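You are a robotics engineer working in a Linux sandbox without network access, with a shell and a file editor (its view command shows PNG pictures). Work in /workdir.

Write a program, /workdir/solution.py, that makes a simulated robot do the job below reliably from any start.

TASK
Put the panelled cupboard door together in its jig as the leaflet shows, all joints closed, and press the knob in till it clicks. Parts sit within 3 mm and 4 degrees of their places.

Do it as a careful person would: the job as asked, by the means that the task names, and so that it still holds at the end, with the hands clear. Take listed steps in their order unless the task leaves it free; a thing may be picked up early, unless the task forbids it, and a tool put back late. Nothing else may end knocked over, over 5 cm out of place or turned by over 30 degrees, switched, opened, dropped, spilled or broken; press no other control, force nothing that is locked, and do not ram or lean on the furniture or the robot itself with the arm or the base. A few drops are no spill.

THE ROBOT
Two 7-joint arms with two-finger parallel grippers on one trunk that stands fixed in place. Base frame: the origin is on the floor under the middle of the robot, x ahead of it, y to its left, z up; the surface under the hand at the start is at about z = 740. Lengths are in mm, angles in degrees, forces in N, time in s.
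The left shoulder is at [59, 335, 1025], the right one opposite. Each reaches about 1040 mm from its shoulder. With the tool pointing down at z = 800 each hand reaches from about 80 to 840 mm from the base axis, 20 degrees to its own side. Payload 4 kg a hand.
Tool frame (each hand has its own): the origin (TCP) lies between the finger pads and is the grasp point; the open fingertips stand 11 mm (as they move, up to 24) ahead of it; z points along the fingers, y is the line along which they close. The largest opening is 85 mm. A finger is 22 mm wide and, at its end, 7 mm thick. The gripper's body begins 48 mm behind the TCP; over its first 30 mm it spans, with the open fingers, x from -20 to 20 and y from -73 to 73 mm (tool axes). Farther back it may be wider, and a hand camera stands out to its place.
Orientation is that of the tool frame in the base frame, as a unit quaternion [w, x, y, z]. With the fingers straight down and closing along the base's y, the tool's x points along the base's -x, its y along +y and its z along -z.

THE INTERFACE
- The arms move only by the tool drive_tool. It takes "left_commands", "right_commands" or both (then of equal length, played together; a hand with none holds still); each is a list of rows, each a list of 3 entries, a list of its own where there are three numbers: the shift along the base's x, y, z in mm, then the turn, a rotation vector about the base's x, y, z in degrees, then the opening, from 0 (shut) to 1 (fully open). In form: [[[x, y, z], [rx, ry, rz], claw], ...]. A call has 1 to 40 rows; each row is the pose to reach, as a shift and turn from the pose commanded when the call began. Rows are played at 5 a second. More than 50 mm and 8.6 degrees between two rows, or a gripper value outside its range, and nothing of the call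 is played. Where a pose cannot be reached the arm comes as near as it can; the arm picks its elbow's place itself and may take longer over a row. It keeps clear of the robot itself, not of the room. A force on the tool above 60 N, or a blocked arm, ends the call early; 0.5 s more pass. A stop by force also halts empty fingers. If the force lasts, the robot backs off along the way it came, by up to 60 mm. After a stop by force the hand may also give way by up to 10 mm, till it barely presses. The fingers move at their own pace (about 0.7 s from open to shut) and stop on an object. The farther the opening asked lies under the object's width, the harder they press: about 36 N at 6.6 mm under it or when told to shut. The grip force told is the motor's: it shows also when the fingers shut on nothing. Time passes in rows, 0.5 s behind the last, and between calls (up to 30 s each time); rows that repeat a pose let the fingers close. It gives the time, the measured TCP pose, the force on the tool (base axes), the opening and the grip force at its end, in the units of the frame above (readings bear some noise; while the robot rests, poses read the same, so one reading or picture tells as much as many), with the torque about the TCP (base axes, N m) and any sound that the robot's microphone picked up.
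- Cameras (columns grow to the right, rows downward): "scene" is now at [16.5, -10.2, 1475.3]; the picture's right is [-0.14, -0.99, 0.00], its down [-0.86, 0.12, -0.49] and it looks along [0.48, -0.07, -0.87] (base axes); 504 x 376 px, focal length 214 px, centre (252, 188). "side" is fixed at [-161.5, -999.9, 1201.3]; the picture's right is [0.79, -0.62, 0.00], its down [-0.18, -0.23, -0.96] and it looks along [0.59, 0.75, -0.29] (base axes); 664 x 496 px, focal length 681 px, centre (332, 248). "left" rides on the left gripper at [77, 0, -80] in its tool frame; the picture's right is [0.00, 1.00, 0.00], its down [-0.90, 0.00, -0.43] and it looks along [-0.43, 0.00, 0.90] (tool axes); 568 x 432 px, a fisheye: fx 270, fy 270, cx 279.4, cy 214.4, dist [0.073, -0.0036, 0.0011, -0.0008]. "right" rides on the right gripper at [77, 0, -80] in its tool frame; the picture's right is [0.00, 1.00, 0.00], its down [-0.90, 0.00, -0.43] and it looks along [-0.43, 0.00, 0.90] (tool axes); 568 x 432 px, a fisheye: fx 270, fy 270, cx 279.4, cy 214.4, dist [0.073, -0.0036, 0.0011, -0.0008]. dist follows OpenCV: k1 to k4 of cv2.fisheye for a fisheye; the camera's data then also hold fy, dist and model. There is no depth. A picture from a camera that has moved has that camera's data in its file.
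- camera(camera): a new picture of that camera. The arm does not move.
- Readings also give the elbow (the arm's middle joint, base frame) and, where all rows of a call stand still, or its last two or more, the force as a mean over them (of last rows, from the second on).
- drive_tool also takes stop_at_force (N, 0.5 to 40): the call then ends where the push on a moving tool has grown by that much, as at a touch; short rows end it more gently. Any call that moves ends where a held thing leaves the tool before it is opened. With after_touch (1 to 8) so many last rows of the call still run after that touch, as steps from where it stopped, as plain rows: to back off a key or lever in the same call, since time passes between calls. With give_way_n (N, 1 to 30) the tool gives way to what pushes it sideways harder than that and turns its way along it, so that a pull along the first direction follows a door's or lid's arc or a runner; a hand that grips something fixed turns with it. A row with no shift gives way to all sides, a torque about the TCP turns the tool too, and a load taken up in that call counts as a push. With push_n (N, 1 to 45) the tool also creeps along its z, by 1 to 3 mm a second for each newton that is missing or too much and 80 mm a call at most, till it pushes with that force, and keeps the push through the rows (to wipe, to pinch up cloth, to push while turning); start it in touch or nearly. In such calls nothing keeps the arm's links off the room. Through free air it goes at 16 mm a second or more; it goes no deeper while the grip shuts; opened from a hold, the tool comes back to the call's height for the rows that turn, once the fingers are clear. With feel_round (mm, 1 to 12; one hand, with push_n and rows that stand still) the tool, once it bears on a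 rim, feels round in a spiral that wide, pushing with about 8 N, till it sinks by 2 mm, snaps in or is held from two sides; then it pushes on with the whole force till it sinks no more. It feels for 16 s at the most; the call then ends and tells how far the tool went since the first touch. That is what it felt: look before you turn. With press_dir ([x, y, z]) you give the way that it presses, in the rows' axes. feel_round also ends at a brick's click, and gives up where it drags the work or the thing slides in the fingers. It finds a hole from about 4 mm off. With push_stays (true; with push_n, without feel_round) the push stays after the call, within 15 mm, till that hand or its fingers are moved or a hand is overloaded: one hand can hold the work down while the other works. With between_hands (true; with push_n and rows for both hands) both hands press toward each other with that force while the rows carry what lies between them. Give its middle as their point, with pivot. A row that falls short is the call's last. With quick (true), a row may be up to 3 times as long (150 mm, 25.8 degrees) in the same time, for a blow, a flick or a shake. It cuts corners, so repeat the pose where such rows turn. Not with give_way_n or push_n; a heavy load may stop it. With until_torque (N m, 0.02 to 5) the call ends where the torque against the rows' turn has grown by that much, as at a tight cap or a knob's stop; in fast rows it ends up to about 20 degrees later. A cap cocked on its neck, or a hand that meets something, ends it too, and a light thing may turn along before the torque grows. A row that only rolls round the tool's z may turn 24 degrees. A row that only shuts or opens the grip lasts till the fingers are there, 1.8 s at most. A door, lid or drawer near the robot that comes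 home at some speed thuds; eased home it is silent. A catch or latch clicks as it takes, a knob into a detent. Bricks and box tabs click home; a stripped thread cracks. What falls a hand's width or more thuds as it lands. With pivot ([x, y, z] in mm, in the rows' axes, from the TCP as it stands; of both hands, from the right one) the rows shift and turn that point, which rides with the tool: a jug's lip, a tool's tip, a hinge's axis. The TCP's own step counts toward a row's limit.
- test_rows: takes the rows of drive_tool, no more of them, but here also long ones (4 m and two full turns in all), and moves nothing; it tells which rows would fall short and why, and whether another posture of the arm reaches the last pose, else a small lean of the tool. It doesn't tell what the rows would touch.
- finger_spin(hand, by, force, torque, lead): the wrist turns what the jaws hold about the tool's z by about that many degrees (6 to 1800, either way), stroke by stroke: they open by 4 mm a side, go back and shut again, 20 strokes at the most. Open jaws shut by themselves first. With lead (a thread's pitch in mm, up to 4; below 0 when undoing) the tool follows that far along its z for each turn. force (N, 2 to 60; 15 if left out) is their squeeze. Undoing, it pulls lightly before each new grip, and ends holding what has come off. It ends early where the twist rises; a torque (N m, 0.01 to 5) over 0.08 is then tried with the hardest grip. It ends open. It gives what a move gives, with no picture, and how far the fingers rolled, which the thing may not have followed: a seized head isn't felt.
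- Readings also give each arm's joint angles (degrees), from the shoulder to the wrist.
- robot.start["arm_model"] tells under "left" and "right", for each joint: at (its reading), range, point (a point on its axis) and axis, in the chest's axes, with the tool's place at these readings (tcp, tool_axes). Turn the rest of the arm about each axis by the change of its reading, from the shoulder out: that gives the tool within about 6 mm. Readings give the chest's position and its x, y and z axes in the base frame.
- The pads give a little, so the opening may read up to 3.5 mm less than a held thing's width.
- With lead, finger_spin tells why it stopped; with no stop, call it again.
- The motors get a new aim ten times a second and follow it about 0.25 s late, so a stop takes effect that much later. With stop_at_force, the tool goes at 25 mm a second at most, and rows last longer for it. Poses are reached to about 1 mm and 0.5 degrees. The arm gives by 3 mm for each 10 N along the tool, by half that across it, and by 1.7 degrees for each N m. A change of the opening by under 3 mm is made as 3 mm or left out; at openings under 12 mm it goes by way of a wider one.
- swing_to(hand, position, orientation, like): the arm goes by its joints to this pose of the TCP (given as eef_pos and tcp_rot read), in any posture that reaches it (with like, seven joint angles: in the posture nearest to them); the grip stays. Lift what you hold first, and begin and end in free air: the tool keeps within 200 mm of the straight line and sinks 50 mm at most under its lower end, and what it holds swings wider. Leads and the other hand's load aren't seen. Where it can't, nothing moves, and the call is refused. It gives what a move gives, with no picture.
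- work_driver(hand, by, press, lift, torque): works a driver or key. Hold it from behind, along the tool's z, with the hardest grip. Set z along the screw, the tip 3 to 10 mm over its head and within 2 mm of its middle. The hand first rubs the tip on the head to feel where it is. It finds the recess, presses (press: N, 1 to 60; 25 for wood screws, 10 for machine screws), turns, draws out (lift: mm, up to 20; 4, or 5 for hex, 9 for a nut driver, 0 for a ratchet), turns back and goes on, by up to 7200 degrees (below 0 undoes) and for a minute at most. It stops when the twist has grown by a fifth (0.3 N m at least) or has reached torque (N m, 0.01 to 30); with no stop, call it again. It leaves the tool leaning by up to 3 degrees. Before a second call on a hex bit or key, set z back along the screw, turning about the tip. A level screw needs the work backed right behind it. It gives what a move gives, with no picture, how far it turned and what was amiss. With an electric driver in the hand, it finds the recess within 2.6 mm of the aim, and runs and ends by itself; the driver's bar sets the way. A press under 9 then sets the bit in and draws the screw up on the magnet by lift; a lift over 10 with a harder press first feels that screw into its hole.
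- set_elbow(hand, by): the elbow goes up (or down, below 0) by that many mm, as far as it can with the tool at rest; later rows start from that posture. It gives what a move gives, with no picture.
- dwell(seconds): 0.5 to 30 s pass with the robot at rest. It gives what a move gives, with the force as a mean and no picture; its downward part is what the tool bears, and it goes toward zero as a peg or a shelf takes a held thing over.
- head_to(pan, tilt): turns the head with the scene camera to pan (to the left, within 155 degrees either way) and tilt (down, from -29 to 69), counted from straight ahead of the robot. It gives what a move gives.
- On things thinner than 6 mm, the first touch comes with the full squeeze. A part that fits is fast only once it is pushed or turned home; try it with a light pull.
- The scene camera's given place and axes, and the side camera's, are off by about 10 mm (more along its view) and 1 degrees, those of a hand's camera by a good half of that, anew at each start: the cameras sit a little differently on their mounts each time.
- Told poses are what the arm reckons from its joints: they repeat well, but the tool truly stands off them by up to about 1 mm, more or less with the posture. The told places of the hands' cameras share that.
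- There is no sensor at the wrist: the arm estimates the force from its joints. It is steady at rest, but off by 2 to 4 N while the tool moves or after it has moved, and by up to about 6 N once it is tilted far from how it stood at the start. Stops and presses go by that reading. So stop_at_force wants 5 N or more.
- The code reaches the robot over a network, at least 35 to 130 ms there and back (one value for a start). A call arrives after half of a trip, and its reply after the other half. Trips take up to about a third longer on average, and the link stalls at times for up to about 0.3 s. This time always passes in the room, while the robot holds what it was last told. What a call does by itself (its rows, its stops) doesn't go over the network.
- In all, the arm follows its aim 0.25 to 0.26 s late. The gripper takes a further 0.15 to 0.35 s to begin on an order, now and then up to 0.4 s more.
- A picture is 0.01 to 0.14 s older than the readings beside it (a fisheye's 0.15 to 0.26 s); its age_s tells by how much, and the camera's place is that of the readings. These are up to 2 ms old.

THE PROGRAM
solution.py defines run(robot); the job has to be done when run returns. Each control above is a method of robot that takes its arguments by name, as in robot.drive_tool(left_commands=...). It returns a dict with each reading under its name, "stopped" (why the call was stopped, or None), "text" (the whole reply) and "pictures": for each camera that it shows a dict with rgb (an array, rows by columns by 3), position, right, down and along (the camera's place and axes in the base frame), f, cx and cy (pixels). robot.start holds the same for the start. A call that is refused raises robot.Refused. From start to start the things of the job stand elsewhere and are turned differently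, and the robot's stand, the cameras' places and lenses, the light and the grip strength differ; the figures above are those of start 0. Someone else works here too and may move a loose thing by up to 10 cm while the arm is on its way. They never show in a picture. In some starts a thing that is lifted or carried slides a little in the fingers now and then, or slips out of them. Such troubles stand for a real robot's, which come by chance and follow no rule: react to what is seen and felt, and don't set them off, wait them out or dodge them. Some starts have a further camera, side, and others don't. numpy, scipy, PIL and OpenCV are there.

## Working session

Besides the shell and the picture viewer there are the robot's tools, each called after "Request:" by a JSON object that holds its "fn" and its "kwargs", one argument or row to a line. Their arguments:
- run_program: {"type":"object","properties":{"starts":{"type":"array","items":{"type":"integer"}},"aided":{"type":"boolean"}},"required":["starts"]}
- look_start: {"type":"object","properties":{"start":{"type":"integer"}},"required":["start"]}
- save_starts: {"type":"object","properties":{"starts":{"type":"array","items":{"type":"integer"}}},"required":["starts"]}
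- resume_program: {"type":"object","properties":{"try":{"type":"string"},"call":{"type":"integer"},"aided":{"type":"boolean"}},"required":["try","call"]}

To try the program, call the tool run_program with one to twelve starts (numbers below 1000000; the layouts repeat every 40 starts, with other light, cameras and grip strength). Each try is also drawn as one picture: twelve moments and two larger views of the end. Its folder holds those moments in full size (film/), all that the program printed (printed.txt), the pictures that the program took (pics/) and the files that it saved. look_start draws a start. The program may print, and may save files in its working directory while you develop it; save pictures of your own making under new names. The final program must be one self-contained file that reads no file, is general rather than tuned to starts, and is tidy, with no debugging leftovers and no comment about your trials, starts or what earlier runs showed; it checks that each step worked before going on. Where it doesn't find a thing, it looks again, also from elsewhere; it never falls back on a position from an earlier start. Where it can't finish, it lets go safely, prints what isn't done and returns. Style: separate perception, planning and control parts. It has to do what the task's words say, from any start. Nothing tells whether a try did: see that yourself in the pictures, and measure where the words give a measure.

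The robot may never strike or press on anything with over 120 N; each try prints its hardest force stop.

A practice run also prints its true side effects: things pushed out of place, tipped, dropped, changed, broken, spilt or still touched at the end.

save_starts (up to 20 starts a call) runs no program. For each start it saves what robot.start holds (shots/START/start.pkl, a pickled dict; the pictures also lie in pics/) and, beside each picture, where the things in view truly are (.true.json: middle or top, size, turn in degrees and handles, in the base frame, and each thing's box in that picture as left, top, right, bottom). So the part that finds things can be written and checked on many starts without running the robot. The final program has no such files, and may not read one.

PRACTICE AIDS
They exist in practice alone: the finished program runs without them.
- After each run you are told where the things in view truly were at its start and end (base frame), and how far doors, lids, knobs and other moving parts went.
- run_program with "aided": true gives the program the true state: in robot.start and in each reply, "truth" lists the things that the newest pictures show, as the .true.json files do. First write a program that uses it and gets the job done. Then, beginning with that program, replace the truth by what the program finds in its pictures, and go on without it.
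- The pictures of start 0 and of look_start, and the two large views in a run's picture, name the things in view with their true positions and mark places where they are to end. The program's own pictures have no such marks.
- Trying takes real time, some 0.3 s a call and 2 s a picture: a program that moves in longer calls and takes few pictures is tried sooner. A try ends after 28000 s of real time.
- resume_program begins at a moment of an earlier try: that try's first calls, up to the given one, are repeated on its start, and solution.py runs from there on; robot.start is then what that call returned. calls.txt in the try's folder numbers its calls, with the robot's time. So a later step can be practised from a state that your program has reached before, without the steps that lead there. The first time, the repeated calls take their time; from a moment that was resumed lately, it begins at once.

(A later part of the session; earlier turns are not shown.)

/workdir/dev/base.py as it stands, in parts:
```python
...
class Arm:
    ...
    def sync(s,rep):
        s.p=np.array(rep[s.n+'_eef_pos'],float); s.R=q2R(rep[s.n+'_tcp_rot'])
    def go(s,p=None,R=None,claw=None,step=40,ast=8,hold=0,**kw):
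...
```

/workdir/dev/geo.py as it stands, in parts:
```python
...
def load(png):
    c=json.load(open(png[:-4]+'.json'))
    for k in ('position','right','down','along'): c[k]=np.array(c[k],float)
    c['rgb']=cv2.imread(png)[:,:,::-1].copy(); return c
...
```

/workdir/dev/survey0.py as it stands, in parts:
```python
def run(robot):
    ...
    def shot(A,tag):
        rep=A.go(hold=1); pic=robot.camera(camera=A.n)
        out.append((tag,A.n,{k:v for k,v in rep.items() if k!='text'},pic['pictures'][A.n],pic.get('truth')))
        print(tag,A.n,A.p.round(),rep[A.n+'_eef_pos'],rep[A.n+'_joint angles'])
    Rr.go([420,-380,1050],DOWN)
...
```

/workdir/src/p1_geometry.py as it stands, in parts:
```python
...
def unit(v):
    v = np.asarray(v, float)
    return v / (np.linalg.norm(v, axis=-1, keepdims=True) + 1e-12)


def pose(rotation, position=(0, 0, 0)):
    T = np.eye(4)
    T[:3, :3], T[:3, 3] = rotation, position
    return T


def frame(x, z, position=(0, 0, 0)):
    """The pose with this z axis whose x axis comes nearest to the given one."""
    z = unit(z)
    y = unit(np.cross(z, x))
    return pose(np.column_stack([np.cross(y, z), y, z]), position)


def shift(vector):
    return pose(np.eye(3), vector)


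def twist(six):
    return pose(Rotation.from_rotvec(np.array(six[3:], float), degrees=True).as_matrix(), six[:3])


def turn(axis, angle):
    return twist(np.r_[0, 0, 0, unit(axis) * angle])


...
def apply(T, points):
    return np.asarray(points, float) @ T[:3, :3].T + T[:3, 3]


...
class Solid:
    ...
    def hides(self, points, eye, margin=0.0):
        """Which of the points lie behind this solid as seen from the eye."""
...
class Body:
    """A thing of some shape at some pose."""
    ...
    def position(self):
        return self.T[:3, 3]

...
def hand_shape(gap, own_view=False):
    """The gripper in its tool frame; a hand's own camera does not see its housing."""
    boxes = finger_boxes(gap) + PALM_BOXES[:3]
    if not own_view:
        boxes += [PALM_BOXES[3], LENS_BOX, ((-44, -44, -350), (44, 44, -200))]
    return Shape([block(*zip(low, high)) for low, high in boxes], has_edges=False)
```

Request:
{"fn": "run_program", "kwargs": {
  "starts": [0,10,27,13,33,1],
  "aided": true
}}

```text
start 0: the program ran to its end; ended at 68 s after 57 calls; force stops 0; side effects: none; picture: runs/008_start0/film.png
truly, at the start (base frame, mm): plain oak stile middle [618.0, 327.0, 750.0], turned -4.0 degrees; drilled oak stile middle [503.0, 204.0, 750.0], turned -16.0 degrees; oak end rail middle [449.0, -24.0, 750.0], turned -102.0 degrees; oak end rail middle [471.0, -351.0, 750.0], turned 112.0 degrees; oak double grooved rail middle [466.0, -152.0, 750.0], turned -149.0 degrees; raised ash panel middle [613.0, -315.0, 808.0], turned -90.0 degrees; raised ash panel middle [683.0, -315.0, 808.0], turned -90.0 degrees; turned walnut knob middle [373.0, -135.0, 751.0], turned -102.0 degrees; yellow duster middle [573.0, -497.0, 765.0],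 its own corners [[450.0, -554.0, 761.0], [402.0, -488.0, 761.0], [698.0, -437.0, 774.0], [745.0, -509.0, 761.0]], 37% lying open; polished walnut board middle [573.0, -497.0, 750.0], turned -90.0 degrees
truly, at the end (base frame, mm): plain oak stile middle [618.0, 327.0, 750.0], turned -4.0 degrees; drilled oak stile middle [503.0, 204.0, 750.0], turned -16.0 degrees; oak end rail middle [449.0, -24.0, 750.0], turned -102.0 degrees; oak end rail middle [471.0, -351.0, 750.0], turned 112.0 degrees; oak double grooved rail middle [466.0, -152.0, 750.0], turned -149.0 degrees; raised ash panel middle [613.0, -315.0, 808.0], turned -90.0 degrees; raised ash panel middle [683.0, -315.0, 808.0], turned -90.0 degrees; turned walnut knob middle [373.0, -135.0, 751.0], turned -102.0 degrees; yellow duster middle [573.0, -497.0, 765.0], its own corners [[450.0, -554.0, 761.0], [402.0, -488.0, 761.0], [698.0, -437.0, 774.0], [745.0, -509.0, 761.0]], 37% lying open; polished walnut board middle [573.0, -497.0, 750.0], turned -90.0 degrees
survey left [ 457.  370. 1030.] [456.9, 369.6, 1029.5] [-34.7, 17.5, -38.3, 93.0, 11.2, 73.4, 174.3]
survey left [ 704.  330. 1007.] [704.2, 329.5, 1007.2] [-10.4, 49.5, -31.9, 42.8, 24.5, 87.6, 169.5]
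survey left [692.  60. 998.] [691.7, 59.6, 997.7] [16.2, 50.9, -28.6, 41.8, 28.5, 81.1, 144.8]
survey left [ 447.   90. 1030.] [447.0, 89.3, 1029.8] [8.1, 25.3, -36.8, 82.4, 15.4, 77.3, 134.5]
calib left [602. -40. 939.] [602.5, -40.4, 939.1] [26.3, 46.9, -27.5, 61.9, 33.2, 66.7, 124.6]
calib left [583.  55. 886.] [583.0, 55.0, 885.1] [-14.8, 44.8, -44.4, 101.4, 3.0, 17.7, 109.5]
calib left [554.  13. 889.] [554.4, 12.9, 888.6] [36.1, 31.2, 5.1, 104.5, -9.4, 15.8, 59.4]
calib left [559. -20. 914.] [558.7, -20.9, 914.2] [61.4, 36.0, 35.8, 93.6, -25.7, 33.3, 3.4]
calib left [497. -24. 900.] [497.3, -24.5, 899.5] [81.0, 34.3, 42.4, 117.0, 16.9, 1.1, 45.7]
survey right [ 457. -370. 1030.] [456.8, -369.5, 1030.0] [-54.6, 34.1, -80.2, 92.3, 33.8, 82.5, 151.5]
survey right [ 704. -330. 1007.] [704.0, -330.0, 1007.3] [-17.4, 56.0, -62.5, 43.0, 49.9, 93.8, 159.9]
survey right [692. -60. 998.] [691.6, -60.1, 997.8] [9.8, 56.7, -57.0, 41.0, 52.9, 87.9, 137.0]
survey right [ 447.  -90. 1030.] [447.1, -90.1, 1030.1] [-7.3, 37.4, -71.1, 82.0, 35.4, 85.0, 117.2]
calib right [602. -40. 939.] [602.0, -40.0, 938.9] [4.5, 50.1, -58.7, 74.0, 56.1, 71.4, 114.8]
calib right [ 583. -135.  886.] [582.4, -135.0, 885.5] [-34.7, 54.4, -64.9, 103.8, 39.1, 25.5, 86.6]
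calib right [554. -93. 889.] [554.3, -93.5, 889.5] [7.4, 29.6, -21.6, 110.9, 27.2, 14.1, 34.8]
calib right [559. -60. 914.] [558.1, -59.7, 914.2] [32.7, 27.9, 2.8, 102.1, 6.8, 25.7, -16.1]
calib right [497. -56. 900.] [497.4, -56.0, 900.0] [84.8, 35.2, 60.2, 127.7, 60.8, -15.7, 8.0]

start 10: the program ran to its end; ended at 65 s after 57 calls; force stops 0; side effects: none; picture: runs/008_start10/film.png
truly, at the start (base frame, mm): plain oak stile middle [500.0, 260.0, 750.0], turned 22.0 degrees; drilled oak stile middle [558.0, 137.0, 750.0], turned -6.0 degrees; oak end rail middle [460.0, -178.0, 750.0], turned 118.0 degrees; oak end rail middle [524.0, -338.0, 750.0], turned 3.0 degrees; oak double grooved rail middle [779.0, -101.0, 750.0], turned 1.0 degrees; raised ash panel middle [613.0, -365.0, 808.0], turned -90.0 degrees; raised ash panel middle [683.0, -365.0, 808.0], turned -90.0 degrees; turned walnut knob middle [492.0, -58.0, 751.0], turned 149.0 degrees; yellow duster middle [573.0, -547.0, 765.0], its own corners [[450.0, -604.0, 761.0], [402.0, -538.0, 761.0], [698.0, -487.0, 774.0], [745.0, -559.0, 761.0]], 37% lying open; polished walnut board middle [573.0, -547.0, 750.0], turned -90.0 degrees; leaflet middle [937.0, -60.0, 953.0], turned -90.0 degrees
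truly, at the end (base frame, mm): plain oak stile middle [500.0, 260.0, 750.0], turned 22.0 degrees; drilled oak stile middle [558.0, 137.0, 750.0], turned -6.0 degrees; oak end rail middle [460.0, -178.0, 750.0], turned 118.0 degrees; oak end rail middle [524.0, -338.0, 750.0], turned 3.0 degrees; oak double grooved rail middle [779.0, -101.0, 750.0], turned 1.0 degrees; raised ash panel middle [613.0, -365.0, 808.0], turned -90.0 degrees; raised ash panel middle [683.0, -365.0, 808.0], turned -90.0 degrees; turned walnut knob middle [492.0, -58.0, 751.0], turned 149.0 degrees; yellow duster middle [573.0, -547.0, 765.0], its own corners [[450.0, -604.0, 761.0], [402.0, -538.0, 761.0], [698.0, -487.0, 774.0], [745.0, -559.0, 761.0]], 37% lying open; polished walnut board middle [573.0, -547.0, 750.0], turned -90.0 degrees
survey left [ 457.  370. 1030.] [457.3, 370.0, 1029.7] [-32.8, 17.1, -35.7, 92.9, 10.3, 73.4, 175.4]
survey left [ 704.  330. 1007.] [703.4, 329.5, 1007.0] [-10.2, 48.5, -30.1, 44.2, 22.9, 86.2, 169.7]
survey left [692.  60. 998.] [691.8, 59.3, 997.8] [17.0, 50.7, -26.7, 41.5, 27.4, 81.1, 145.1]
survey left [ 447.   90. 1030.] [447.2, 89.3, 1029.7] [8.8, 24.9, -35.0, 82.5, 14.3, 77.0, 135.4]
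calib left [602. -90. 939.] [601.9, -90.3, 939.1] [32.3, 51.1, -25.6, 52.5, 32.6, 70.9, 124.3]
calib left [583.   5. 886.] [583.1, 4.7, 885.9] [-6.6, 44.9, -41.3, 98.5, 4.1, 16.7, 103.3]
calib left [554. -37. 889.] [554.2, -37.0, 889.1] [44.4, 34.1, 9.9, 98.7, -9.3, 19.2, 54.0]
calib left [559. -70. 914.] [558.6, -70.4, 913.9] [65.3, 40.3, 37.6, 86.6, -25.2, 37.2, -2.8]
calib left [497. -74. 900.] [497.1, -74.1, 899.1] [82.2, 37.4, 39.7, 109.4, 19.2, 7.2, 39.7]
survey right [ 457. -370. 1030.] [457.0, -370.2, 1030.2] [-55.2, 39.0, -86.9, 92.2, 38.9, 86.2, 146.3]
survey right [ 704. -330. 1007.] [703.7, -329.7, 1006.9] [-18.3, 57.7, -68.3, 43.0, 54.6, 95.5, 158.5]
survey right [692. -60. 998.] [691.6, -60.0, 997.9] [8.8, 58.6, -64.0, 41.0, 59.2, 90.1, 135.4]
survey right [ 447.  -90. 1030.] [447.5, -90.4, 1029.9] [-8.6, 40.8, -77.1, 82.0, 39.8, 87.7, 113.4]
calib right [602. -90. 939.] [602.7, -90.1, 939.1] [-4.5, 51.1, -66.4, 79.3, 60.4, 72.6, 114.5]
calib right [ 583. -185.  886.] [583.5, -185.4, 886.0] [-43.3, 60.5, -73.2, 103.0, 46.1, 33.6, 86.4]
calib right [ 554. -143.  889.] [554.2, -143.5, 889.1] [-8.5, 30.6, -34.0, 113.7, 39.1, 14.9, 30.1]
calib right [ 559. -110.  914.] [558.8, -109.8, 913.7] [17.1, 26.1, -10.7, 106.2, 17.7, 24.0, -20.4]
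calib right [ 497. -106.  900.] [497.4, -106.1, 899.3] [83.5, 36.8, 69.3, 133.4, 60.9, -26.5, 13.9]

start 27: the program ran to its end; ended at 67 s after 57 calls; force stops 0; side effects: none; picture: runs/008_start27/film.png
truly, at the start (base frame, mm): plain oak stile middle [553.0, 287.0, 750.0], turned -137.0 degrees; drilled oak stile middle [564.0, 128.0, 750.0], turned -177.0 degrees; oak end rail middle [825.0, -362.0, 750.0], turned 175.0 degrees; oak end rail middle [505.0, -342.0, 750.0], turned 43.0 degrees; oak double grooved rail middle [522.0, -198.0, 750.0], turned 122.0 degrees; raised ash panel middle [663.0, -365.0, 808.0], turned -90.0 degrees; raised ash panel middle [733.0, -365.0, 808.0], turned -90.0 degrees; turned walnut knob middle [724.0, -95.0, 755.0], turned 62.0 degrees; yellow duster middle [623.0, -547.0, 765.0], its own corners [[500.0, -604.0, 761.0], [452.0, -538.0, 761.0], [748.0, -487.0, 774.0], [795.0, -559.0, 761.0]], 37% lying open; polished walnut board middle [623.0, -547.0, 750.0], turned -90.0 degrees
truly, at the end (base frame, mm): plain oak stile middle [553.0, 287.0, 750.0], turned -137.0 degrees; drilled oak stile middle [564.0, 128.0, 750.0], turned -177.0 degrees; oak end rail middle [825.0, -362.0, 750.0], turned 175.0 degrees; oak end rail middle [505.0, -342.0, 750.0], turned 43.0 degrees; oak double grooved rail middle [522.0, -198.0, 750.0], turned 122.0 degrees; raised ash panel middle [663.0, -365.0, 808.0], turned -90.0 degrees; raised ash panel middle [733.0, -365.0, 808.0], turned -90.0 degrees; turned walnut knob middle [724.0, -95.0, 755.0], turned 62.0 degrees; yellow duster middle [623.0, -547.0, 765.0], its own corners [[500.0, -604.0, 761.0], [452.0, -538.0, 761.0], [748.0, -487.0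, 774.0], [795.0, -559.0, 761.0]], 37% lying open; polished walnut board middle [623.0, -547.0, 750.0], turned -90.0 degrees
survey left [ 457.  370. 1030.] [457.6, 370.2, 1029.7] [-33.0, 17.1, -35.8, 92.8, 10.3, 73.4, 175.4]
survey left [ 704.  330. 1007.] [703.4, 329.9, 1007.0] [-9.9, 48.9, -30.0, 43.3, 23.1, 87.0, 169.8]
survey left [692.  60. 998.] [692.5, 59.8, 997.8] [16.7, 50.8, -27.0, 41.5, 27.1, 81.0, 145.3]
survey left [ 447.   90. 1030.] [447.2, 90.1, 1029.5] [8.7, 25.0, -35.1, 82.4, 14.3, 77.2, 135.6]
calib left [652. -90. 939.] [652.4, -90.0, 939.2] [32.4, 58.1, -25.0, 37.2, 32.3, 77.5, 131.3]
calib left [633.   5. 886.] [632.7, 4.9, 885.7] [-5.6, 49.1, -40.2, 88.5, 4.4, 23.0, 105.5]
calib left [604. -37. 889.] [604.0, -37.4, 889.1] [36.9, 38.2, 4.1, 90.3, -3.9, 22.7, 52.3]
calib left [609. -70. 914.] [608.6, -70.7, 913.9] [56.1, 43.2, 30.2, 77.8, -20.5, 40.0, -4.1]
calib left [547. -74. 900.] [547.1, -74.7, 899.3] [70.8, 38.2, 31.6, 103.3, 23.5, 8.6, 40.4]
survey right [ 457. -370. 1030.] [456.8, -370.2, 1029.8] [44.8, 24.1, 73.3, 95.6, -23.7, 78.1, -147.8]
survey right [ 704. -330. 1007.] [704.0, -330.4, 1006.7] [18.3, 52.1, 57.4, 45.6, -43.5, 92.7, -161.1]
survey right [692. -60. 998.] [691.7, -77.7, 997.5] [45.3, 70.9, 111.4, 46.0, -90.9, 106.9, -175.5]
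survey right [ 447.  -90. 1030.] [446.4, -108.1, 1029.9] [74.9, 55.0, 106.4, 86.5, -54.2, 105.6, -157.3]
calib right [652. -90. 939.] [652.0, -107.8, 939.5] [57.2, 67.6, 96.3, 73.0, -74.5, 88.4, -160.8]
calib right [ 633. -185.  886.] [632.9, -197.9, 888.3] [33.1, 56.6, 69.1, 94.6, -88.4, 87.3, -175.2]
calib right [ 604. -143.  889.] [632.9, -197.9, 888.4] [33.1, 56.6, 69.1, 94.6, -88.4, 87.3, -175.2]
calib right [ 609. -110.  914.] [632.9, -197.9, 888.4] [33.1, 56.6, 69.1, 94.6, -88.4, 87.3, -175.2]
calib right [ 547. -106.  900.] [571.9, -193.8, 873.9] [60.6, 55.4, 81.1, 104.1, -69.9, 63.8, -102.5]

start 13: the program ran to its end; ended at 65 s after 57 calls; force stops 0; side effects: none; picture: runs/008_start13/film.png
truly, at the start (base frame, mm): plain oak stile middle [650.0, 293.0, 750.0], turned 178.0 degrees; drilled oak stile middle [808.0, 174.0, 750.0], turned 169.0 degrees; oak end rail middle [570.0, -207.0, 750.0], turned 95.0 degrees; oak end rail middle [573.0, -335.0, 750.0], turned -87.0 degrees; oak double grooved rail middle [554.0, -267.0, 750.0], turned -88.0 degrees; raised ash panel middle [713.0, -315.0, 808.0], turned -90.0 degrees; raised ash panel middle [783.0, -315.0, 808.0], turned -90.0 degrees; turned walnut knob middle [623.0, -94.0, 751.0], turned -115.0 degrees; yellow duster middle [673.0, -497.0, 765.0], its own corners [[550.0, -554.0, 761.0], [502.0, -489.0, 761.0], [798.0, -437.0, 774.0], [845.0, -509.0, 761.0]], 37% lying open; polished walnut board middle [673.0, -497.0, 750.0], turned -90.0 degrees
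truly, at the end (base frame, mm): plain oak stile middle [650.0, 293.0, 750.0], turned 178.0 degrees; drilled oak stile middle [808.0, 174.0, 750.0], turned 169.0 degrees; oak end rail middle [570.0, -207.0, 750.0], turned 95.0 degrees; oak end rail middle [573.0, -335.0, 750.0], turned -87.0 degrees; oak double grooved rail middle [554.0, -267.0, 750.0], turned -88.0 degrees; raised ash panel middle [713.0, -315.0, 808.0], turned -90.0 degrees; raised ash panel middle [783.0, -315.0, 808.0], turned -90.0 degrees; turned walnut knob middle [623.0, -94.0, 751.0], turned -115.0 degrees; yellow duster middle [673.0, -497.0, 765.0], its own corners [[550.0, -554.0, 761.0], [502.0, -489.0, 761.0], [798.0, -437.0, 774.0], [845.0, -509.0, 761.0]], 37% lying open; polished walnut board middle [673.0, -497.0, 750.0], turned -90.0 degrees
survey left [ 457.  370. 1030.] [457.7, 370.1, 1029.6] [-32.9, 17.1, -35.7, 92.9, 10.4, 73.3, 175.3]
survey left [ 704.  330. 1007.] [703.5, 329.7, 1007.0] [-10.1, 48.9, -30.0, 43.4, 22.8, 86.8, 169.8]
survey left [692.  60. 998.] [692.1, 59.6, 997.5] [17.0, 51.0, -26.7, 41.0, 27.3, 81.5, 145.4]
survey left [ 447.   90. 1030.] [447.2, 90.5, 1029.4] [8.8, 25.0, -35.0, 82.4, 14.4, 77.2, 135.5]
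calib left [702. -40. 939.] [702.3, -40.0, 939.1] [27.4, 60.7, -25.1, 31.3, 31.4, 79.3, 139.0]
calib left [683.  55. 886.] [682.9, 54.7, 885.7] [-10.4, 53.0, -40.7, 80.0, 2.7, 30.7, 113.4]
calib left [654.  13. 889.] [654.3, 13.8, 888.6] [25.3, 40.2, -2.2, 86.3, -3.6, 24.7, 59.8]
calib left [659. -20. 914.] [659.2, -19.9, 913.8] [45.8, 43.7, 24.9, 74.9, -18.8, 40.1, 0.8]
calib left [597. -24. 900.] [597.6, -24.8, 898.9] [58.7, 37.3, 26.1, 103.1, 24.5, 5.4, 47.2]
survey right [ 457. -370. 1030.] [456.6, -370.0, 1029.7] [-51.2, 26.8, -67.6, 92.5, 25.3, 77.7, 160.2]
survey right [ 704. -330. 1007.] [703.6, -330.0, 1007.0] [-15.5, 53.3, -51.7, 43.0, 40.7, 91.0, 162.9]
survey right [692. -60. 998.] [691.5, -59.8, 997.5] [11.5, 54.4, -47.7, 41.5, 44.9, 85.0, 138.9]
survey right [ 447.  -90. 1030.] [446.6, -90.1, 1029.5] [-3.8, 32.5, -60.4, 82.1, 28.3, 81.6, 123.0]
calib right [702. -40. 939.] [702.0, -40.0, 939.0] [12.0, 56.7, -45.8, 49.0, 47.9, 74.9, 133.1]
calib right [ 683. -135.  886.] [682.7, -135.6, 886.3] [-26.0, 59.0, -57.9, 82.2, 25.0, 35.8, 103.5]
calib right [654. -93. 889.] [654.1, -93.3, 889.2] [4.9, 39.0, -21.7, 92.6, 18.0, 22.7, 49.7]
calib right [659. -60. 914.] [658.4, -59.2, 913.9] [27.1, 37.7, 3.1, 83.6, 0.6, 33.7, -5.6]
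calib right [597. -56. 900.] [596.9, -56.0, 899.8] [52.5, 32.9, 27.9, 112.8, 49.0, -3.5, 29.7]

start 33: the program ran to its end; ended at 67 s after 57 calls; force stops 0; side effects: none; picture: runs/008_start33/film.png
truly, at the start (base frame, mm): plain oak stile middle [486.0, 383.0, 750.0], turned -6.0 degrees; drilled oak stile middle [695.0, 111.0, 750.0], turned 99.0 degrees; oak end rail middle [464.0, 177.0, 750.0], turned -14.0 degrees; oak end rail middle [390.0, -184.0, 750.0], turned -91.0 degrees; oak double grooved rail middle [734.0, -157.0, 750.0], turned 4.0 degrees; raised ash panel middle [563.0, -215.0, 808.0], turned -90.0 degrees; raised ash panel middle [633.0, -215.0, 808.0], turned -90.0 degrees; turned walnut knob middle [474.0, -124.0, 751.0], turned -125.0 degrees; yellow duster middle [523.0, -397.0, 765.0], its own corners [[400.0, -454.0, 761.0], [352.0, -388.0, 761.0], [648.0, -337.0, 774.0], [695.0, -409.0, 761.0]], 37% lying open; polished walnut board middle [523.0, -397.0, 750.0], turned -90.0 degrees; leaflet middle [887.0, 90.0, 953.0], turned -90.0 degrees
truly, at the end (base frame, mm): plain oak stile middle [486.0, 383.0, 750.0], turned -6.0 degrees; drilled oak stile middle [695.0, 111.0, 750.0], turned 99.0 degrees; oak end rail middle [464.0, 177.0, 750.0], turned -14.0 degrees; oak end rail middle [390.0, -184.0, 750.0], turned -91.0 degrees; oak double grooved rail middle [734.0, -157.0, 750.0], turned 4.0 degrees; raised ash panel middle [563.0, -215.0, 808.0], turned -90.0 degrees; raised ash panel middle [633.0, -215.0, 808.0], turned -90.0 degrees; turned walnut knob middle [474.0, -124.0, 751.0], turned -125.0 degrees; yellow duster middle [523.0, -397.0, 765.0], its own corners [[400.0, -454.0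, 761.0], [352.0, -388.0, 761.0], [648.0, -337.0, 774.0], [695.0, -409.0, 761.0]], 37% lying open; polished walnut board middle [523.0, -397.0, 750.0], turned -90.0 degrees
survey left [ 457.  370. 1030.] [456.4, 369.5, 1030.0] [-33.3, 17.1, -36.3, 92.9, 10.4, 73.4, 175.4]
survey left [ 704.  330. 1007.] [703.6, 329.9, 1006.4] [-10.3, 48.9, -30.4, 43.6, 23.1, 86.7, 169.8]
survey left [692.  60. 998.] [692.3, 59.9, 997.0] [16.7, 50.7, -27.1, 41.9, 27.5, 80.7, 145.0]
survey left [ 447.   90. 1030.] [447.1, 89.9, 1029.9] [8.5, 24.7, -35.3, 82.8, 14.5, 76.7, 135.3]
calib left [552.  60. 939.] [552.0, 59.7, 939.4] [15.8, 33.9, -28.1, 86.6, 30.5, 54.1, 125.5]
calib left [533. 155. 886.] [533.1, 154.8, 885.7] [-33.1, 41.6, -50.3, 113.2, -5.8, 17.7, 127.2]
calib left [504. 113. 889.] [504.0, 112.9, 888.6] [20.7, 22.6, -3.2, 121.5, -23.3, 7.8, 82.4]
calib left [509.  80. 914.] [508.6, 79.7, 914.0] [62.4, 25.9, 41.6, 113.0, -34.0, 25.2, 20.9]
calib left [447.  76. 900.] [446.9, 75.2, 898.8] [84.7, 26.5, 51.0, 136.6, 9.8, -12.2, 59.7]
survey right [ 457. -370. 1030.] [456.9, -370.1, 1030.0] [-43.2, 20.9, -51.6, 92.4, 16.7, 75.0, 169.0]
survey right [ 704. -330. 1007.] [703.4, -330.2, 1007.3] [-13.1, 50.8, -41.0, 43.3, 31.9, 88.6, 166.2]
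survey right [692. -60. 998.] [691.7, -60.6, 997.9] [14.0, 52.2, -36.6, 41.4, 35.1, 82.7, 142.4]
survey right [ 447.  -90. 1030.] [447.2, -90.7, 1029.8] [2.1, 28.0, -47.3, 82.2, 20.7, 78.8, 129.9]
calib right [552.  60. 939.] [552.2, 59.6, 939.3] [25.7, 45.1, -36.0, 69.1, 40.0, 66.5, 114.3]
calib right [533. -35. 886.] [532.8, -35.1, 886.1] [-14.1, 42.1, -47.7, 109.8, 15.2, 11.4, 93.5]
calib right [504.   7. 889.] [504.2, 6.6, 889.4] [44.1, 28.2, 7.5, 110.4, -2.6, 12.7, 47.2]
calib right [509.  40. 914.] [508.2, 40.0, 914.0] [69.4, 33.5, 37.1, 98.9, -20.9, 30.5, -5.4]
calib right [447.  44. 900.] [446.9, 44.0, 899.8] [92.4, 34.6, 47.4, 119.3, 26.0, 3.6, 30.4]

start 1: the program ran to its end; ended at 66 s after 57 calls; force stops 0; side effects: none; picture: runs/008_start1/film.png
truly, at the start (base frame, mm): plain oak stile middle [538.0, 342.0, 750.0], turned -7.0 degrees; drilled oak stile middle [630.0, 222.0, 750.0], turned 7.0 degrees; oak end rail middle [507.0, -170.0, 750.0], turned 86.0 degrees; oak end rail middle [380.0, -196.0, 750.0], turned 178.0 degrees; oak double grooved rail middle [457.0, -48.0, 750.0], turned 9.0 degrees; raised ash panel middle [613.0, -265.0, 808.0], turned -90.0 degrees; raised ash panel middle [683.0, -265.0, 808.0], turned -90.0 degrees; turned walnut knob middle [566.0, 140.0, 758.0], turned -119.0 degrees; yellow duster middle [573.0, -447.0, 765.0], its own corners [[450.0, -504.0, 761.0], [402.0, -439.0, 761.0], [698.0, -387.0, 774.0], [745.0, -459.0, 761.0]], 37% lying open; polished walnut board middle [573.0, -447.0, 750.0], turned -90.0 degrees
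truly, at the end (base frame, mm): plain oak stile middle [538.0, 342.0, 750.0], turned -7.0 degrees; drilled oak stile middle [630.0, 222.0, 750.0], turned 7.0 degrees; oak end rail middle [507.0, -170.0, 750.0], turned 86.0 degrees; oak end rail middle [380.0, -196.0, 750.0], turned 178.0 degrees; oak double grooved rail middle [457.0, -48.0, 750.0], turned 9.0 degrees; raised ash panel middle [613.0, -265.0, 808.0], turned -90.0 degrees; raised ash panel middle [683.0, -265.0, 808.0], turned -90.0 degrees; turned walnut knob middle [566.0, 140.0, 758.0], turned -119.0 degrees; yellow duster middle [573.0, -447.0, 765.0], its own corners [[450.0, -504.0, 761.0], [402.0, -439.0, 761.0], [698.0, -387.0, 774.0], [745.0, -459.0, 761.0]], 37% lying open; polished walnut board middle [573.0, -447.0, 750.0], turned -90.0 degrees
survey left [ 457.  370. 1030.] [457.1, 370.2, 1030.4] [-33.0, 17.2, -35.9, 92.7, 10.4, 73.6, 175.4]
survey left [ 704.  330. 1007.] [703.5, 329.7, 1006.5] [-10.1, 48.8, -30.1, 43.8, 23.1, 86.6, 169.7]
survey left [692.  60. 998.] [691.9, 60.0, 997.3] [16.8, 50.6, -26.9, 42.0, 27.5, 80.7, 145.0]
survey left [ 447.   90. 1030.] [447.4, 90.0, 1029.9] [8.8, 24.9, -35.1, 82.4, 14.6, 77.2, 135.3]
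calib left [602.  10. 939.] [602.7, 10.3, 938.9] [20.9, 42.6, -27.0, 70.4, 31.5, 61.7, 127.4]
calib left [583. 105. 886.] [583.5, 104.9, 885.9] [-22.4, 44.7, -46.1, 103.1, -1.6, 19.7, 118.9]
calib left [554.  63. 889.] [554.5, 63.6, 889.3] [27.6, 28.7, 1.3, 109.2, -14.2, 13.9, 69.6]
calib left [559.  30. 914.] [559.1, 29.4, 913.9] [58.9, 33.0, 37.1, 99.8, -29.2, 30.3, 11.6]
calib left [497.  26. 900.] [497.6, 25.8, 899.1] [76.7, 30.7, 42.5, 123.8, 15.1, -4.7, 52.8]
survey right [ 457. -370. 1030.] [457.0, -369.6, 1029.9] [-43.3, 20.7, -51.7, 92.7, 16.6, 74.7, 169.0]
survey right [ 704. -330. 1007.] [703.2, -329.9, 1006.4] [-13.2, 50.8, -41.2, 43.5, 31.8, 88.4, 166.1]
survey right [692. -60. 998.] [692.1, -59.6, 998.0] [14.3, 52.3, -36.5, 41.2, 35.4, 82.9, 142.3]
survey right [ 447.  -90. 1030.] [447.0, -90.4, 1029.7] [2.0, 28.2, -47.7, 82.1, 20.9, 79.0, 129.8]
calib right [602.  10. 939.] [602.1, 10.6, 939.7] [18.8, 46.2, -36.8, 67.0, 39.5, 66.2, 122.0]
calib right [583. -85. 886.] [582.7, -84.7, 885.1] [-21.7, 46.8, -50.2, 102.5, 12.6, 19.2, 104.2]
calib right [554. -43. 889.] [554.7, -43.1, 888.6] [27.2, 29.8, -2.7, 107.6, -1.3, 13.6, 55.5]
calib right [559. -10. 914.] [558.8, -9.2, 914.5] [54.0, 32.5, 27.1, 97.0, -17.2, 29.9, -0.6]
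calib right [497.  -6. 900.] [497.2, -4.9, 899.3] [79.5, 32.5, 43.8, 121.3, 28.1, -2.9, 37.3]
```

```bash
cd /workdir; ls runs
```

```text
002_start1
004_start0
005_start0
006_start0
007_start0
008_start0
008_start1
008_start10
008_start13
008_start27
008_start33
```

```bash
cd /workdir; cat > src/p2_perception.py <<'E'


# =============================================================================
# Perception
# =============================================================================

class Lens:
    """What is learnt about one hand camera: how it sits on its mount, and its colour cast."""

    def __init__(self):
        self.mount = np.zeros(6)
        self.gains = np.ones(3, np.float32)


class View:
    """One picture of a hand camera, with the hands that stood in it."""

    def __init__(self, picture, lens, hands):
        self.lens, self.hands = lens, hands
        self.raw = np.asarray(picture["rgb"])
        self.told = frame(picture["right"], picture["along"], picture["position"])
        self.focal = np.array([picture["f"], picture.get("fy", picture["f"])], float)
        self.centre = np.array([picture["cx"], picture["cy"]], float)
        self.dist = np.array(picture["dist"], float)
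        self.offset = np.zeros(6)

    @property
    def T(self):
        return self.told @ twist(self.lens.mount) @ twist(self.offset)

    def colours(self, blur=0.6):
        return cv2.GaussianBlur(self.raw.astype(np.float32) * self.lens.gains, (0, 0), blur)

    def pixels(self, local):
        """Where points, given in the camera's frame, show in the fisheye picture."""
        radius = np.hypot(local[..., 0], local[..., 1]) + 1e-9
        angle = np.arctan2(radius, local[..., 2])
        bent = angle * np.polyval(np.r_[self.dist[::-1], 1], np.minimum(angle, 1.4) ** 2)
        return self.centre + self.focal * local[..., :2] * (bent / radius)[..., None]

    def project(self, points):
        return self.pixels(apply(inv(self.T), points))

    def covers(self, pixels, border=5):
        height, width = self.raw.shape[:2]
        inside = (pixels > border).all(-1) & (pixels < (width - border, height - border)).all(-1)
        return inside & (np.linalg.norm((pixels - self.centre) / self.focal, axis=-1) < 1.12)

    def sees(self, points, bodies=(), own=None):
        """Which points are in the picture with neither a hand nor one of the bodies before them."""
        seen = self.covers(self.project(points))
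        for body in list(self.hands) + list(bodies):
            margin = 2.5 if body.kind == "hand" else 0.0 if body is own else 0.4
            seen[seen] = ~hidden(points[seen], self.T[:3, 3], body, margin)
        return seen


def hidden(points, eye, body, margin):
    """Which points lie behind the body as seen from the eye."""
    to_body = inv(body.T)
    points, eye = apply(to_body, points), apply(to_body, eye)
    rays = points - eye
    nearest = eye + rays * np.clip(-(rays @ eye) / (rays * rays).sum(1), 0, 1)[:, None]
    open_rays = np.flatnonzero(np.linalg.norm(nearest, axis=1) < body.shape.radius + 2 * margin)
    result = np.zeros(len(points), bool)
    for solid in body.shape.solids:
        if not len(open_rays):
            break
        behind = solid.hides(points[open_rays], eye, margin)
        result[open_rays[behind]] = True
        open_rays = open_rays[~behind]
    return result


def lookup(image, pixels):
    """The image's values at pixel places of any array shape."""
    flat = pixels.reshape(-1, 2).astype(np.float32)
    padded = np.pad(flat, ((0, -len(flat) % 1024), (0, 0))).reshape(-1, 1024, 2)
    values = cv2.remap(image, padded, None, cv2.INTER_LINEAR, borderMode=cv2.BORDER_REPLICATE)
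    return values.reshape((-1,) + image.shape[2:])[:len(flat)].reshape(pixels.shape[:-1] + image.shape[2:])


def warmth(rgb):
    """0 on the grey bench, 1 on any wood."""
    return np.clip(((rgb[..., 0] - rgb[..., 2]) / (rgb.sum(-1) + 24) - 0.04) / 0.11, 0, 1)


def redness(rgb):
    """Hue of a warm colour: about 0.2 for yellow, 0.5 for oak and ash, 0.8 for walnut."""
    return (rgb[..., 0] - rgb[..., 1]) / np.maximum(rgb[..., 0] - rgb[..., 2], 6)


# ---- Fitting the models' edges to pictures ----------------------------------

class Free:
    """Bodies that a fit may move as one, with their spread along and about a frame's axes."""

    def __init__(self, bodies, spread, axes=None):
        self.bodies = [bodies] if isinstance(bodies, Body) else list(bodies)
        self.axes = shift(self.bodies[0].position) if axes is None else axes
        self.spread = np.array(spread, float)
        self.starts = [body.T for body in self.bodies]
        self.value = np.zeros(6)
        self.match = self.count = 0
        self.error = self.spread

    def set(self, value):
        self.value = value
        motion = self.axes @ twist(value) @ inv(self.axes)
        for body, start in zip(self.bodies, self.starts):
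            body.T = motion @ start


class Edges:
    """The visible edge points of one body in one view, and how the picture changes across them."""

    STEP = 0.5

    def __init__(self, view, colours, body, scene, reach):
        shape, to_camera = body.shape, inv(view.T)
        sight = unit(apply(inv(body.T), view.T[:3, 3]) - shape.points)
        facing = np.sort([(shape.left * sight).sum(1), (shape.right * sight).sum(1)], axis=0)
        outline = facing[0] < 0
        pick = np.flatnonzero((facing[1] > 0) & (outline | shape.creases & (facing[0] > 0.12)))
        outward = unit(shape.left + shape.right)
        probes = apply(body.T, shape.points[pick] + 0.15 * outward[pick])
        pick = pick[view.sees(probes, [b for b in scene if b is not body] + [body], body)]
        self.points, self.outline = apply(body.T, shape.points[pick]), outline[pick]
        self.local = apply(to_camera, self.points)
        self.rotation = to_camera[:3, :3]
        self.pixels = view.pixels(self.local)
        slope = np.stack([view.pixels(self.local + 0.1 * axis) - self.pixels for axis in np.eye(3)], -1) / 0.1
        turned_axes = (self.rotation @ body.T[:3, :3]).T
        tangents = np.einsum("nij,nj->ni", slope, shape.tangents[pick] @ turned_axes)
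        self.weight = np.clip(np.linalg.norm(tangents, axis=1) / 1.2, 0.05, 1)
        tangents = unit(tangents)
        normals = tangents[:, ::-1] * (1, -1)
        outside = np.einsum("nij,nj->ni", slope, outward[pick] @ turned_axes)
        self.normals = normals * np.where((normals * outside).sum(1) < 0, -1, 1)[:, None]
        self.gradient = np.einsum("ni,nij->nj", self.normals, slope)
        self.offsets = np.arange(-reach, reach + 0.01, self.STEP)
        self.strength = np.zeros((0, len(self.offsets)))
        if len(pick):
            self.measure(colours, tangents)

    def measure(self, colours, tangents):
        offsets = np.r_[self.offsets[0] - self.STEP, self.offsets, self.offsets[-1] + self.STEP]
        places = (self.pixels[:, None, None] + offsets[None, :, None, None] * self.normals[:, None, None]
                  + np.arange(-2, 3)[None, None, :, None] * tangents[:, None, None])
        rgb = lookup(colours, places).mean(2)
        grey, tint, warm = rgb.mean(-1), rgb[..., 0] - rgb[..., 2], warmth(rgb)
        change = np.hypot(grey[:, 2:] - grey[:, :-2], tint[:, 2:] - tint[:, :-2])
        self.strength = change / (ndimage.uniform_filter1d(grey, 9, axis=1)[:, 1:-1] + 25)
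        self.leaves_wood = (warm[:, :-2] - warm[:, 2:]) * self.outline[:, None]

    def by_body(self, free):
        """Pixels that each point moves along its normal for each of the body's six freedoms."""
        gradient = self.gradient @ self.rotation @ free.axes[:3, :3]
        arm = apply(inv(free.axes), self.points) - free.value[:3]
        return np.hstack([gradient, np.radians(np.cross(arm, gradient))])

    def by_camera(self):
        return -np.hstack([self.gradient, np.radians(np.cross(self.local, self.gradient))])

    def evidence(self):
        """How much each place along each normal looks like the edge that is sought."""
        return np.minimum(self.strength / 0.10, 1) + np.clip(self.leaves_wood / 0.25, -0.7, 1)

    def peaks(self):
        """Sub-pixel places and strengths of the edges along each normal."""
        before, here, after = self.strength[:, :-2], self.strength[:, 1:-1], self.strength[:, 2:]
        is_peak = (here > before) & (here >= after) & (here > 0.022) & (self.leaves_wood[:, 1:-1] > -0.12)
        places = self.offsets[1:-1] + self.STEP * 0.5 * (before - after) / np.minimum(before - 2 * here + after, -1e-9)
        return np.where(is_peak, places, 99.0), np.where(is_peak, np.minimum(here / 0.08, 1.5), 0.0)


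def best_move(edge_sets, slopes, spread, reach):
    """Search widely for the motion that lays the most edge points on edges of the pictures."""
    evidence = np.concatenate([e.evidence() * e.weight[:, None] for e in edge_sets]).astype(np.float32)
    slopes = np.concatenate(slopes)
    if len(slopes) < 8:
        return np.zeros(6)
    thin = slice(None, None, len(slopes) // 500 + 1)
    evidence, slopes = evidence[thin], slopes[thin]
    rows, random = np.arange(len(slopes)), np.random.default_rng(0)
    best = np.zeros((1, 6))
    for scale, blur in ((1.0, 2.0), (0.4, 1.4), (0.16, 0.9), (0.06, 0.5)):
        soft = np.pad(ndimage.gaussian_filter1d(evidence, blur / Edges.STEP, axis=1), ((0, 0), (1, 1)))
        tried = np.repeat(best, 2400 // len(best), axis=0)
        tried = np.concatenate([best, tried + random.normal(size=tried.shape) * spread * scale])
        columns = np.clip(np.rint((tried @ slopes.T + reach) / Edges.STEP) + 1, 0, soft.shape[1] - 1)
        score = soft[rows, columns.astype(int)].mean(1) * (1 - 0.008 * ((tried / spread) ** 2).sum(1))
        best = tried[np.argsort(-score)[:24]]
    return best[0]


def search(views, free, scene, reach=16):
    """Bring a body from a rough pose near enough for a fit."""
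    sets = [Edges(view, view.colours(), body, scene, reach) for view in views for body in free.bodies]
    sets = [e for e in sets if len(e.points)]
    if sets:
        free.set(free.value + best_move(sets, [e.by_body(free) for e in sets], free.spread, reach))


def search_camera(view, bodies, scene, spread, reach=16):
    """Move a view's camera so that the bodies lie on their edges."""
    sets = [e for e in (Edges(view, view.colours(), body, scene, reach) for body in bodies) if len(e.points)]
    if sets:
        view.offset = view.offset + best_move(sets, [e.by_camera() for e in sets], np.array(spread), reach)


ARM_SPREAD = np.array([0.5, 0.5, 0.5, 0.12, 0.12, 0.12])
MOUNT_SPREAD = np.array([6.0, 6.0, 9.0, 1.0, 1.0, 1.0])


def fit(views, frees, scene, lenses=(), windows=(2.5, 1.5, 1.0)):
    """Adjust bodies, camera places and perhaps camera mounts till models and pictures agree.

    Each free body learns the share of its edge points that found an edge, their number, and
    the likely error of its pose.
    """
    spreads = np.concatenate([f.spread for f in frees] + [ARM_SPREAD] * len(views) + [MOUNT_SPREAD] * len(lenses))
    colours = [view.colours() for view in views]
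    for window in windows:
        slopes, places, strengths, weights, owners = [], [], [], [], []
        for v, view in enumerate(views):
            for f, free in enumerate(frees):
                for body in free.bodies:
                    edges = Edges(view, colours[v], body, scene, np.ceil(2 * window + 1))
                    if not len(edges.points):
                        continue
                    slope = np.zeros((len(edges.points), len(spreads) // 6, 6))
                    slope[:, f], slope[:, len(frees) + v] = edges.by_body(free), edges.by_camera()
                    if view.lens in lenses:
                        slope[:, len(frees) + len(views) + lenses.index(view.lens)] = edges.by_camera()
                    place, strength = edges.peaks()
                    slopes.append(slope.reshape(len(slope), -1))
                    places.append(place)
                    strengths.append(strength)
                    weights.append(edges.weight * np.where(edges.outline, 1.0, 0.5))
                    owners.append(np.full(len(slope), f))
        if not slopes:
            return
        slopes, places, strengths, weights, owners = map(np.concatenate, (slopes, places, strengths, weights, owners))
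        values = np.concatenate([f.value for f in frees] + [v.offset for v in views] + [c.mount for c in lenses])
        change, rows = np.zeros(len(values)), np.arange(len(slopes))
        for width in window * np.array([1.0, 0.8, 0.6, 0.5, 0.4]):
            misses = places - (slopes @ change)[:, None]
            chosen = (strengths / (1 + (misses / width) ** 2) ** 2).argmax(1)
            miss = misses[rows, chosen]
            trust = weights * np.minimum(strengths[rows, chosen], 1) / (1 + (miss / width) ** 2) ** 2 / 0.6 ** 2
            stiffness = slopes.T @ (slopes * trust[:, None]) + np.diag(spreads ** -2)
            change += np.linalg.solve(stiffness, slopes.T @ (trust * miss) - (values + change) / spreads ** 2)
        values = (values + change).reshape(-1, 6)
        errors = np.sqrt(np.diag(np.linalg.inv(stiffness))).reshape(-1, 6)
        for f, free in enumerate(frees):
            free.set(values[f])
            mine = owners == f
            free.count, free.error = int(mine.sum()), errors[f]
            free.match = float((weights * (np.abs(miss) < 0.9))[mine].sum() / (weights[mine].sum() + 1e-9))
        for view, value in zip(views, values[len(frees):]):
            view.offset = value
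        for lens, value in zip(lenses, values[len(frees) + len(views):]):
            lens.mount = value


# ---- Finding things on the bench ---------------------------------------------

CELL = 2.0
MAP_X, MAP_Y = np.arange(230, 1010, CELL), np.arange(-680, 640, CELL)


def level_points(height):
    xs, ys = np.meshgrid(MAP_X, MAP_Y, indexing="ij")
    return np.stack([xs, ys, np.full(xs.shape, float(height))], -1)


def level_colours(view, height):
    """The picture laid on a level plane, and where it shows that plane."""
    points = level_points(height)
    coarse = points[::4, ::4]
    seen = view.sees(coarse.reshape(-1, 3)).reshape(coarse.shape[:2])
    seen = ndimage.binary_erosion(seen, border_value=1).repeat(4, 0).repeat(4, 1)[:len(MAP_X), :len(MAP_Y)]
    steep = np.linalg.norm(points[..., :2] - view.T[:2, 3], axis=-1) < 1.9 * (view.T[2, 3] - height)
    return lookup(view.colours(0.8), view.project(points)), seen & steep


def balance(lens, views, height):
    """Set a camera's gains so that the bench, which fills most of its pictures, comes out grey."""
    samples = []
    for view in views:
        rgb, seen = level_colours(view, height)
        samples.append(rgb[seen & (np.abs(MAP_Y) < 330) & (np.abs(MAP_X - 600) < 220)[:, None]])
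    samples = np.concatenate(samples)
    cast = np.median(samples / (samples.mean(1, keepdims=True) + 1), axis=0)
    lens.gains = (lens.gains * cast.mean() / cast).astype(np.float32)


class Slice:
    """What all views agree on at one height: wood shows only where it truly fills that level."""

    def __init__(self, views, height):
        layers = [level_colours(view, height) for view in views]
        rgb, seen = (np.array(part) for part in zip(*layers))
        self.seen = seen.any(0)
        warm = np.where(seen, warmth(rgb), 2.0)
        self.warm = np.where(self.seen, warm.min(0), 0).astype(np.float32)
        self.rgb = (rgb * seen[..., None]).sum(0) / np.maximum(seen.sum(0), 1)[..., None]
        hue = redness(self.rgb)
        self.oak = (self.warm * np.clip((0.20 - np.abs(hue - 0.46)) / 0.05, 0, 1)).astype(np.float32)
        self.walnut = (self.warm * np.clip((hue - 0.58) / 0.05, 0, 1)).astype(np.float32)


def stencil(rectangles, rim, yaw):
    """A kernel that scores 1 where the rectangles (xs, ys) are filled and their rim is empty."""
    size = int((max(np.hypot(np.abs(xs).max(), np.abs(ys).max()) for xs, ys in rectangles) + rim) / CELL) + 2
    grid = np.stack(np.meshgrid(*[np.arange(-size, size + 1) * CELL] * 2, indexing="ij"), -1)
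    local = grid @ turn(Z, yaw)[:2, :2]
    outside = np.min([np.maximum(np.abs(local[..., 0] - np.mean(xs)) - np.ptp(xs) / 2,
                                 np.abs(local[..., 1] - np.mean(ys)) - np.ptp(ys) / 2) for xs, ys in rectangles], 0)
    inner = np.clip(-outside / CELL, 0, 1)
    outer = np.clip(outside / CELL - 0.5, 0, 1) * (outside < rim)
    return (inner / inner.sum() - outer / outer.sum()).astype(np.float32)


def best_matches(image, rectangles, yaws, count=1, rim=12.0, apart=25.0, least=0.4):
    """The places on a map that fit an outline best, as (score, pose on the floor)."""
    scores = np.array([cv2.filter2D(image, -1, stencil(rectangles, rim, yaw), borderType=cv2.BORDER_CONSTANT)
                       for yaw in yaws])
    best, found, places = scores.max(0), [], level_points(0)
    while len(found) < count and best.max() > least:
        cell = np.unravel_index(best.argmax(), best.shape)
        T = shift(places[cell]) @ turn(Z, yaws[scores[(slice(None), *cell)].argmax()])
        found.append((float(best[cell]), T))
        best[footprint(T, rectangles, apart)] = 0
    return found


def footprint(T, rectangles, margin):
    """The map's cells within a margin of rectangles that lie at this pose."""
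    local = apply(inv(T), level_points(T[2, 3]))
    return np.any([(np.abs(local[..., 0] - np.mean(xs)) < np.ptp(xs) / 2 + margin)
                   & (np.abs(local[..., 1] - np.mean(ys)) < np.ptp(ys) / 2 + margin) for xs, ys in rectangles], 0)


def outline(shape, first=0):
    return [((low[0], high[0]), (low[1], high[1])) for low, high in shape.boxes[first:]]


def find_jig(views, bench):
    """A rough pose of the jig from views whose cameras are not yet calibrated."""
    layers = [level_colours(view, bench + PLATE + CHEEK - 6) for view in views]
    wood = sum(warmth(rgb) * seen for rgb, seen in layers) / np.maximum(sum(seen for _, seen in layers), 1)
    found = best_matches(wood.astype(np.float32), outline(SHAPES["jig"], 1), np.arange(-24, 25, 3.0), rim=20, least=0.3)
    return Body("jig", shift(Z * bench) @ found[0][1]) if found else None


def calibrate(views, jig, lenses):
    """Learn the cameras' mounts and the jig's pose from views of the jig from many sides."""
    free = Free(jig, [8, 8, 4, 0.1, 0.1, 2])
    for spread in ([6, 6, 8, 0.7, 0.7, 1.5], [2, 2, 3, 0.3, 0.3, 0.5]):
        for view in views:
            search_camera(view, [jig], [jig], spread)
        fit(views, [free], [jig], lenses, (2.5,))
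        for view in views:
            view.offset = np.zeros(6)
    fit(views, [free], [jig], lenses)
    return free.match
E
cat > dev/dbg.py <<'E'
import pickle,time,glob,os
for _f in sorted(glob.glob('/workdir/src/p[1-4]*.py')): exec(open(_f).read())
np.set_printoptions(precision=2,suppress=True,linewidth=170)
def qpose(rep,h):
    q=rep[h+'_tcp_rot']; return pose(Rotation.from_quat([q[1],q[2],q[3],q[0]]).as_matrix(),rep[h+'_eef_pos'])
def mkview(pic,rep,h,lenses):
    hands=[Body('hand',qpose(rep,k),hand_shape(min(85,round(rep[k+'_finger_gap'])),k==h)) for k in ('left','right')]
    return View(pic,lenses[h],hands)
def overlay(view,bodies,scene,sc=3,crop=True,pad=25,gain=1.4,rot=True):
    im=np.clip(view.raw*view.lens.gains*gain,0,255).astype(np.uint8)
    im=cv2.resize(im,None,fx=sc,fy=sc,interpolation=cv2.INTER_CUBIC); allp=[]
    for b in bodies:
        e=Edges(view,view.colours(),b,scene,3)
        if not len(e.points): continue
        pl,st=e.peaks(); m=np.abs(pl).min(1); allp.append(e.pixels)
        for p,mm in zip(e.pixels,m):
            cv2.circle(im,tuple(np.round(((p+0.5)*sc-0.5)*16).astype(int)),14,(0,255,0) if mm<0.9 else (255,0,255),-1,cv2.LINE_AA,4)
    if crop and allp:
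        p=np.concatenate(allp); lo=np.maximum((p.min(0)-pad)*sc,0).astype(int); hi=((p.max(0)+pad)*sc).astype(int)
        im=im[lo[1]:hi[1],lo[0]:hi[0]]
    return im[::-1,::-1] if rot else im
def sheet(f,ims,W=1600):
    rows=[];cur=[]
    for i in ims:
        if i.ndim==2: i=np.repeat((np.clip(i,0,1)*255).astype(np.uint8)[...,None],3,2)
        i=np.clip(i,0,255).astype(np.uint8)[:,:W]
        if sum(c.shape[1]+2 for c in cur)+i.shape[1]>W and cur: rows.append(cur);cur=[]
        cur.append(i)
    rows.append(cur); out=[]
    for r in rows:
        h=max(i.shape[0] for i in r); a=np.concatenate([np.pad(i,((0,h+2-i.shape[0]),(0,2),(0,0))) for i in r],1); out.append(a)
    w=max(a.shape[1] for a in out)
    cv2.imwrite(f,np.concatenate([np.pad(a,((0,0),(0,w-a.shape[1]),(0,0))) for a in out],0)[:,:,::-1])
def load_survey(s):
    start,out=pickle.load(open(f'/workdir/runs/008_start{s}/views.pkl','rb'))
    L={'left':Lens(),'right':Lens()}
    V=[(tag,h,mkview(pic,rep,h,L)) for tag,h,rep,pic,_ in out]
    return start,L,V
E
cat > /tmp/t.py <<'E'
exec(open('/workdir/dev/dbg.py').read())
for s in (0,10,27,13,33,1):
    t=time.time(); start,L,V=load_survey(s)
    sv=[v for t_,h,v in V if t_=='survey']
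    for h in L: balance(L[h],[v for v in sv if v.lens is L[h]],740)
    jig=find_jig(sv,740); p0=jig.position.copy()
    cv=[v for t_,h,v in V if t_=='calib']
    m=calibrate(cv+[sv[2],sv[3],sv[6],sv[7]],jig,list(L.values()))
    print(s,p0,jig.position,Rotation.from_matrix(jig.T[:3,:3]).as_rotvec(degrees=True),round(m,2),L['left'].mount,L['right'].mount,L['left'].gains,round(time.time()-t,1))
    if s==0: sheet('/tmp/a.png',[overlay(v,[jig],[jig],3) for v in (cv[5],cv[7])])
E
python3 /tmp/t.py
```

```text
0 [616. -40. 740.] [616.84 -40.01 736.34] [-0.06  0.21  0.  ] 0.55 [ 6.79 -0.3  -2.31  0.74 -0.62 -0.2 ] [-4.44 -3.04  4.19 -0.67  0.66  0.08] [0.98 0.96 1.06] 2.6
10 [620. -90. 740.] [616.01 -89.89 736.82] [0.06 0.1  0.3 ] 0.52 [ 3.24 -5.77  0.24  0.04 -0.94 -0.27] [ 0.54 -3.01  3.67 -0.1   0.45  0.37] [1.01 0.97 1.02] 2.5
27 [666. -88. 740.] [667.28 -90.1  736.09] [-0.02  0.1   0.13] 0.56 [-2.98 -0.8  11.87 -0.19 -0.59  0.28] [ 1.59 -2.95 -8.19 -0.54  0.79 -0.37] [0.95 0.97 1.09] 2.4
13 [712. -42. 740.] [717.18 -41.05 738.14] [-0.09  0.15  0.02] 0.54 [ 2.79  0.74 14.76  0.24 -0.01 -0.48] [-0.48 -1.43  5.9  -0.2  -0.22 -0.04] [1.04 0.97 0.99] 2.4
33 [570.  60. 740.] [566.48  60.61 736.96] [0.06 0.11 0.18] 0.53 [-2.37  1.99 -6.6   0.04  0.55 -0.19] [-3.43 -7.35  6.52  0.1   1.02 -0.42] [0.99 0.97 1.04] 2.3
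1 [614.   8. 740.] [615.81   9.37 737.34] [-0.    0.15  0.11] 0.5 [ 0.05 -2.61 12.5   0.74 -0.05 -0.51] [-0.09 -1.48  1.78 -0.37  0.02  0.36] [1.02 0.96 1.02] 2.4
```

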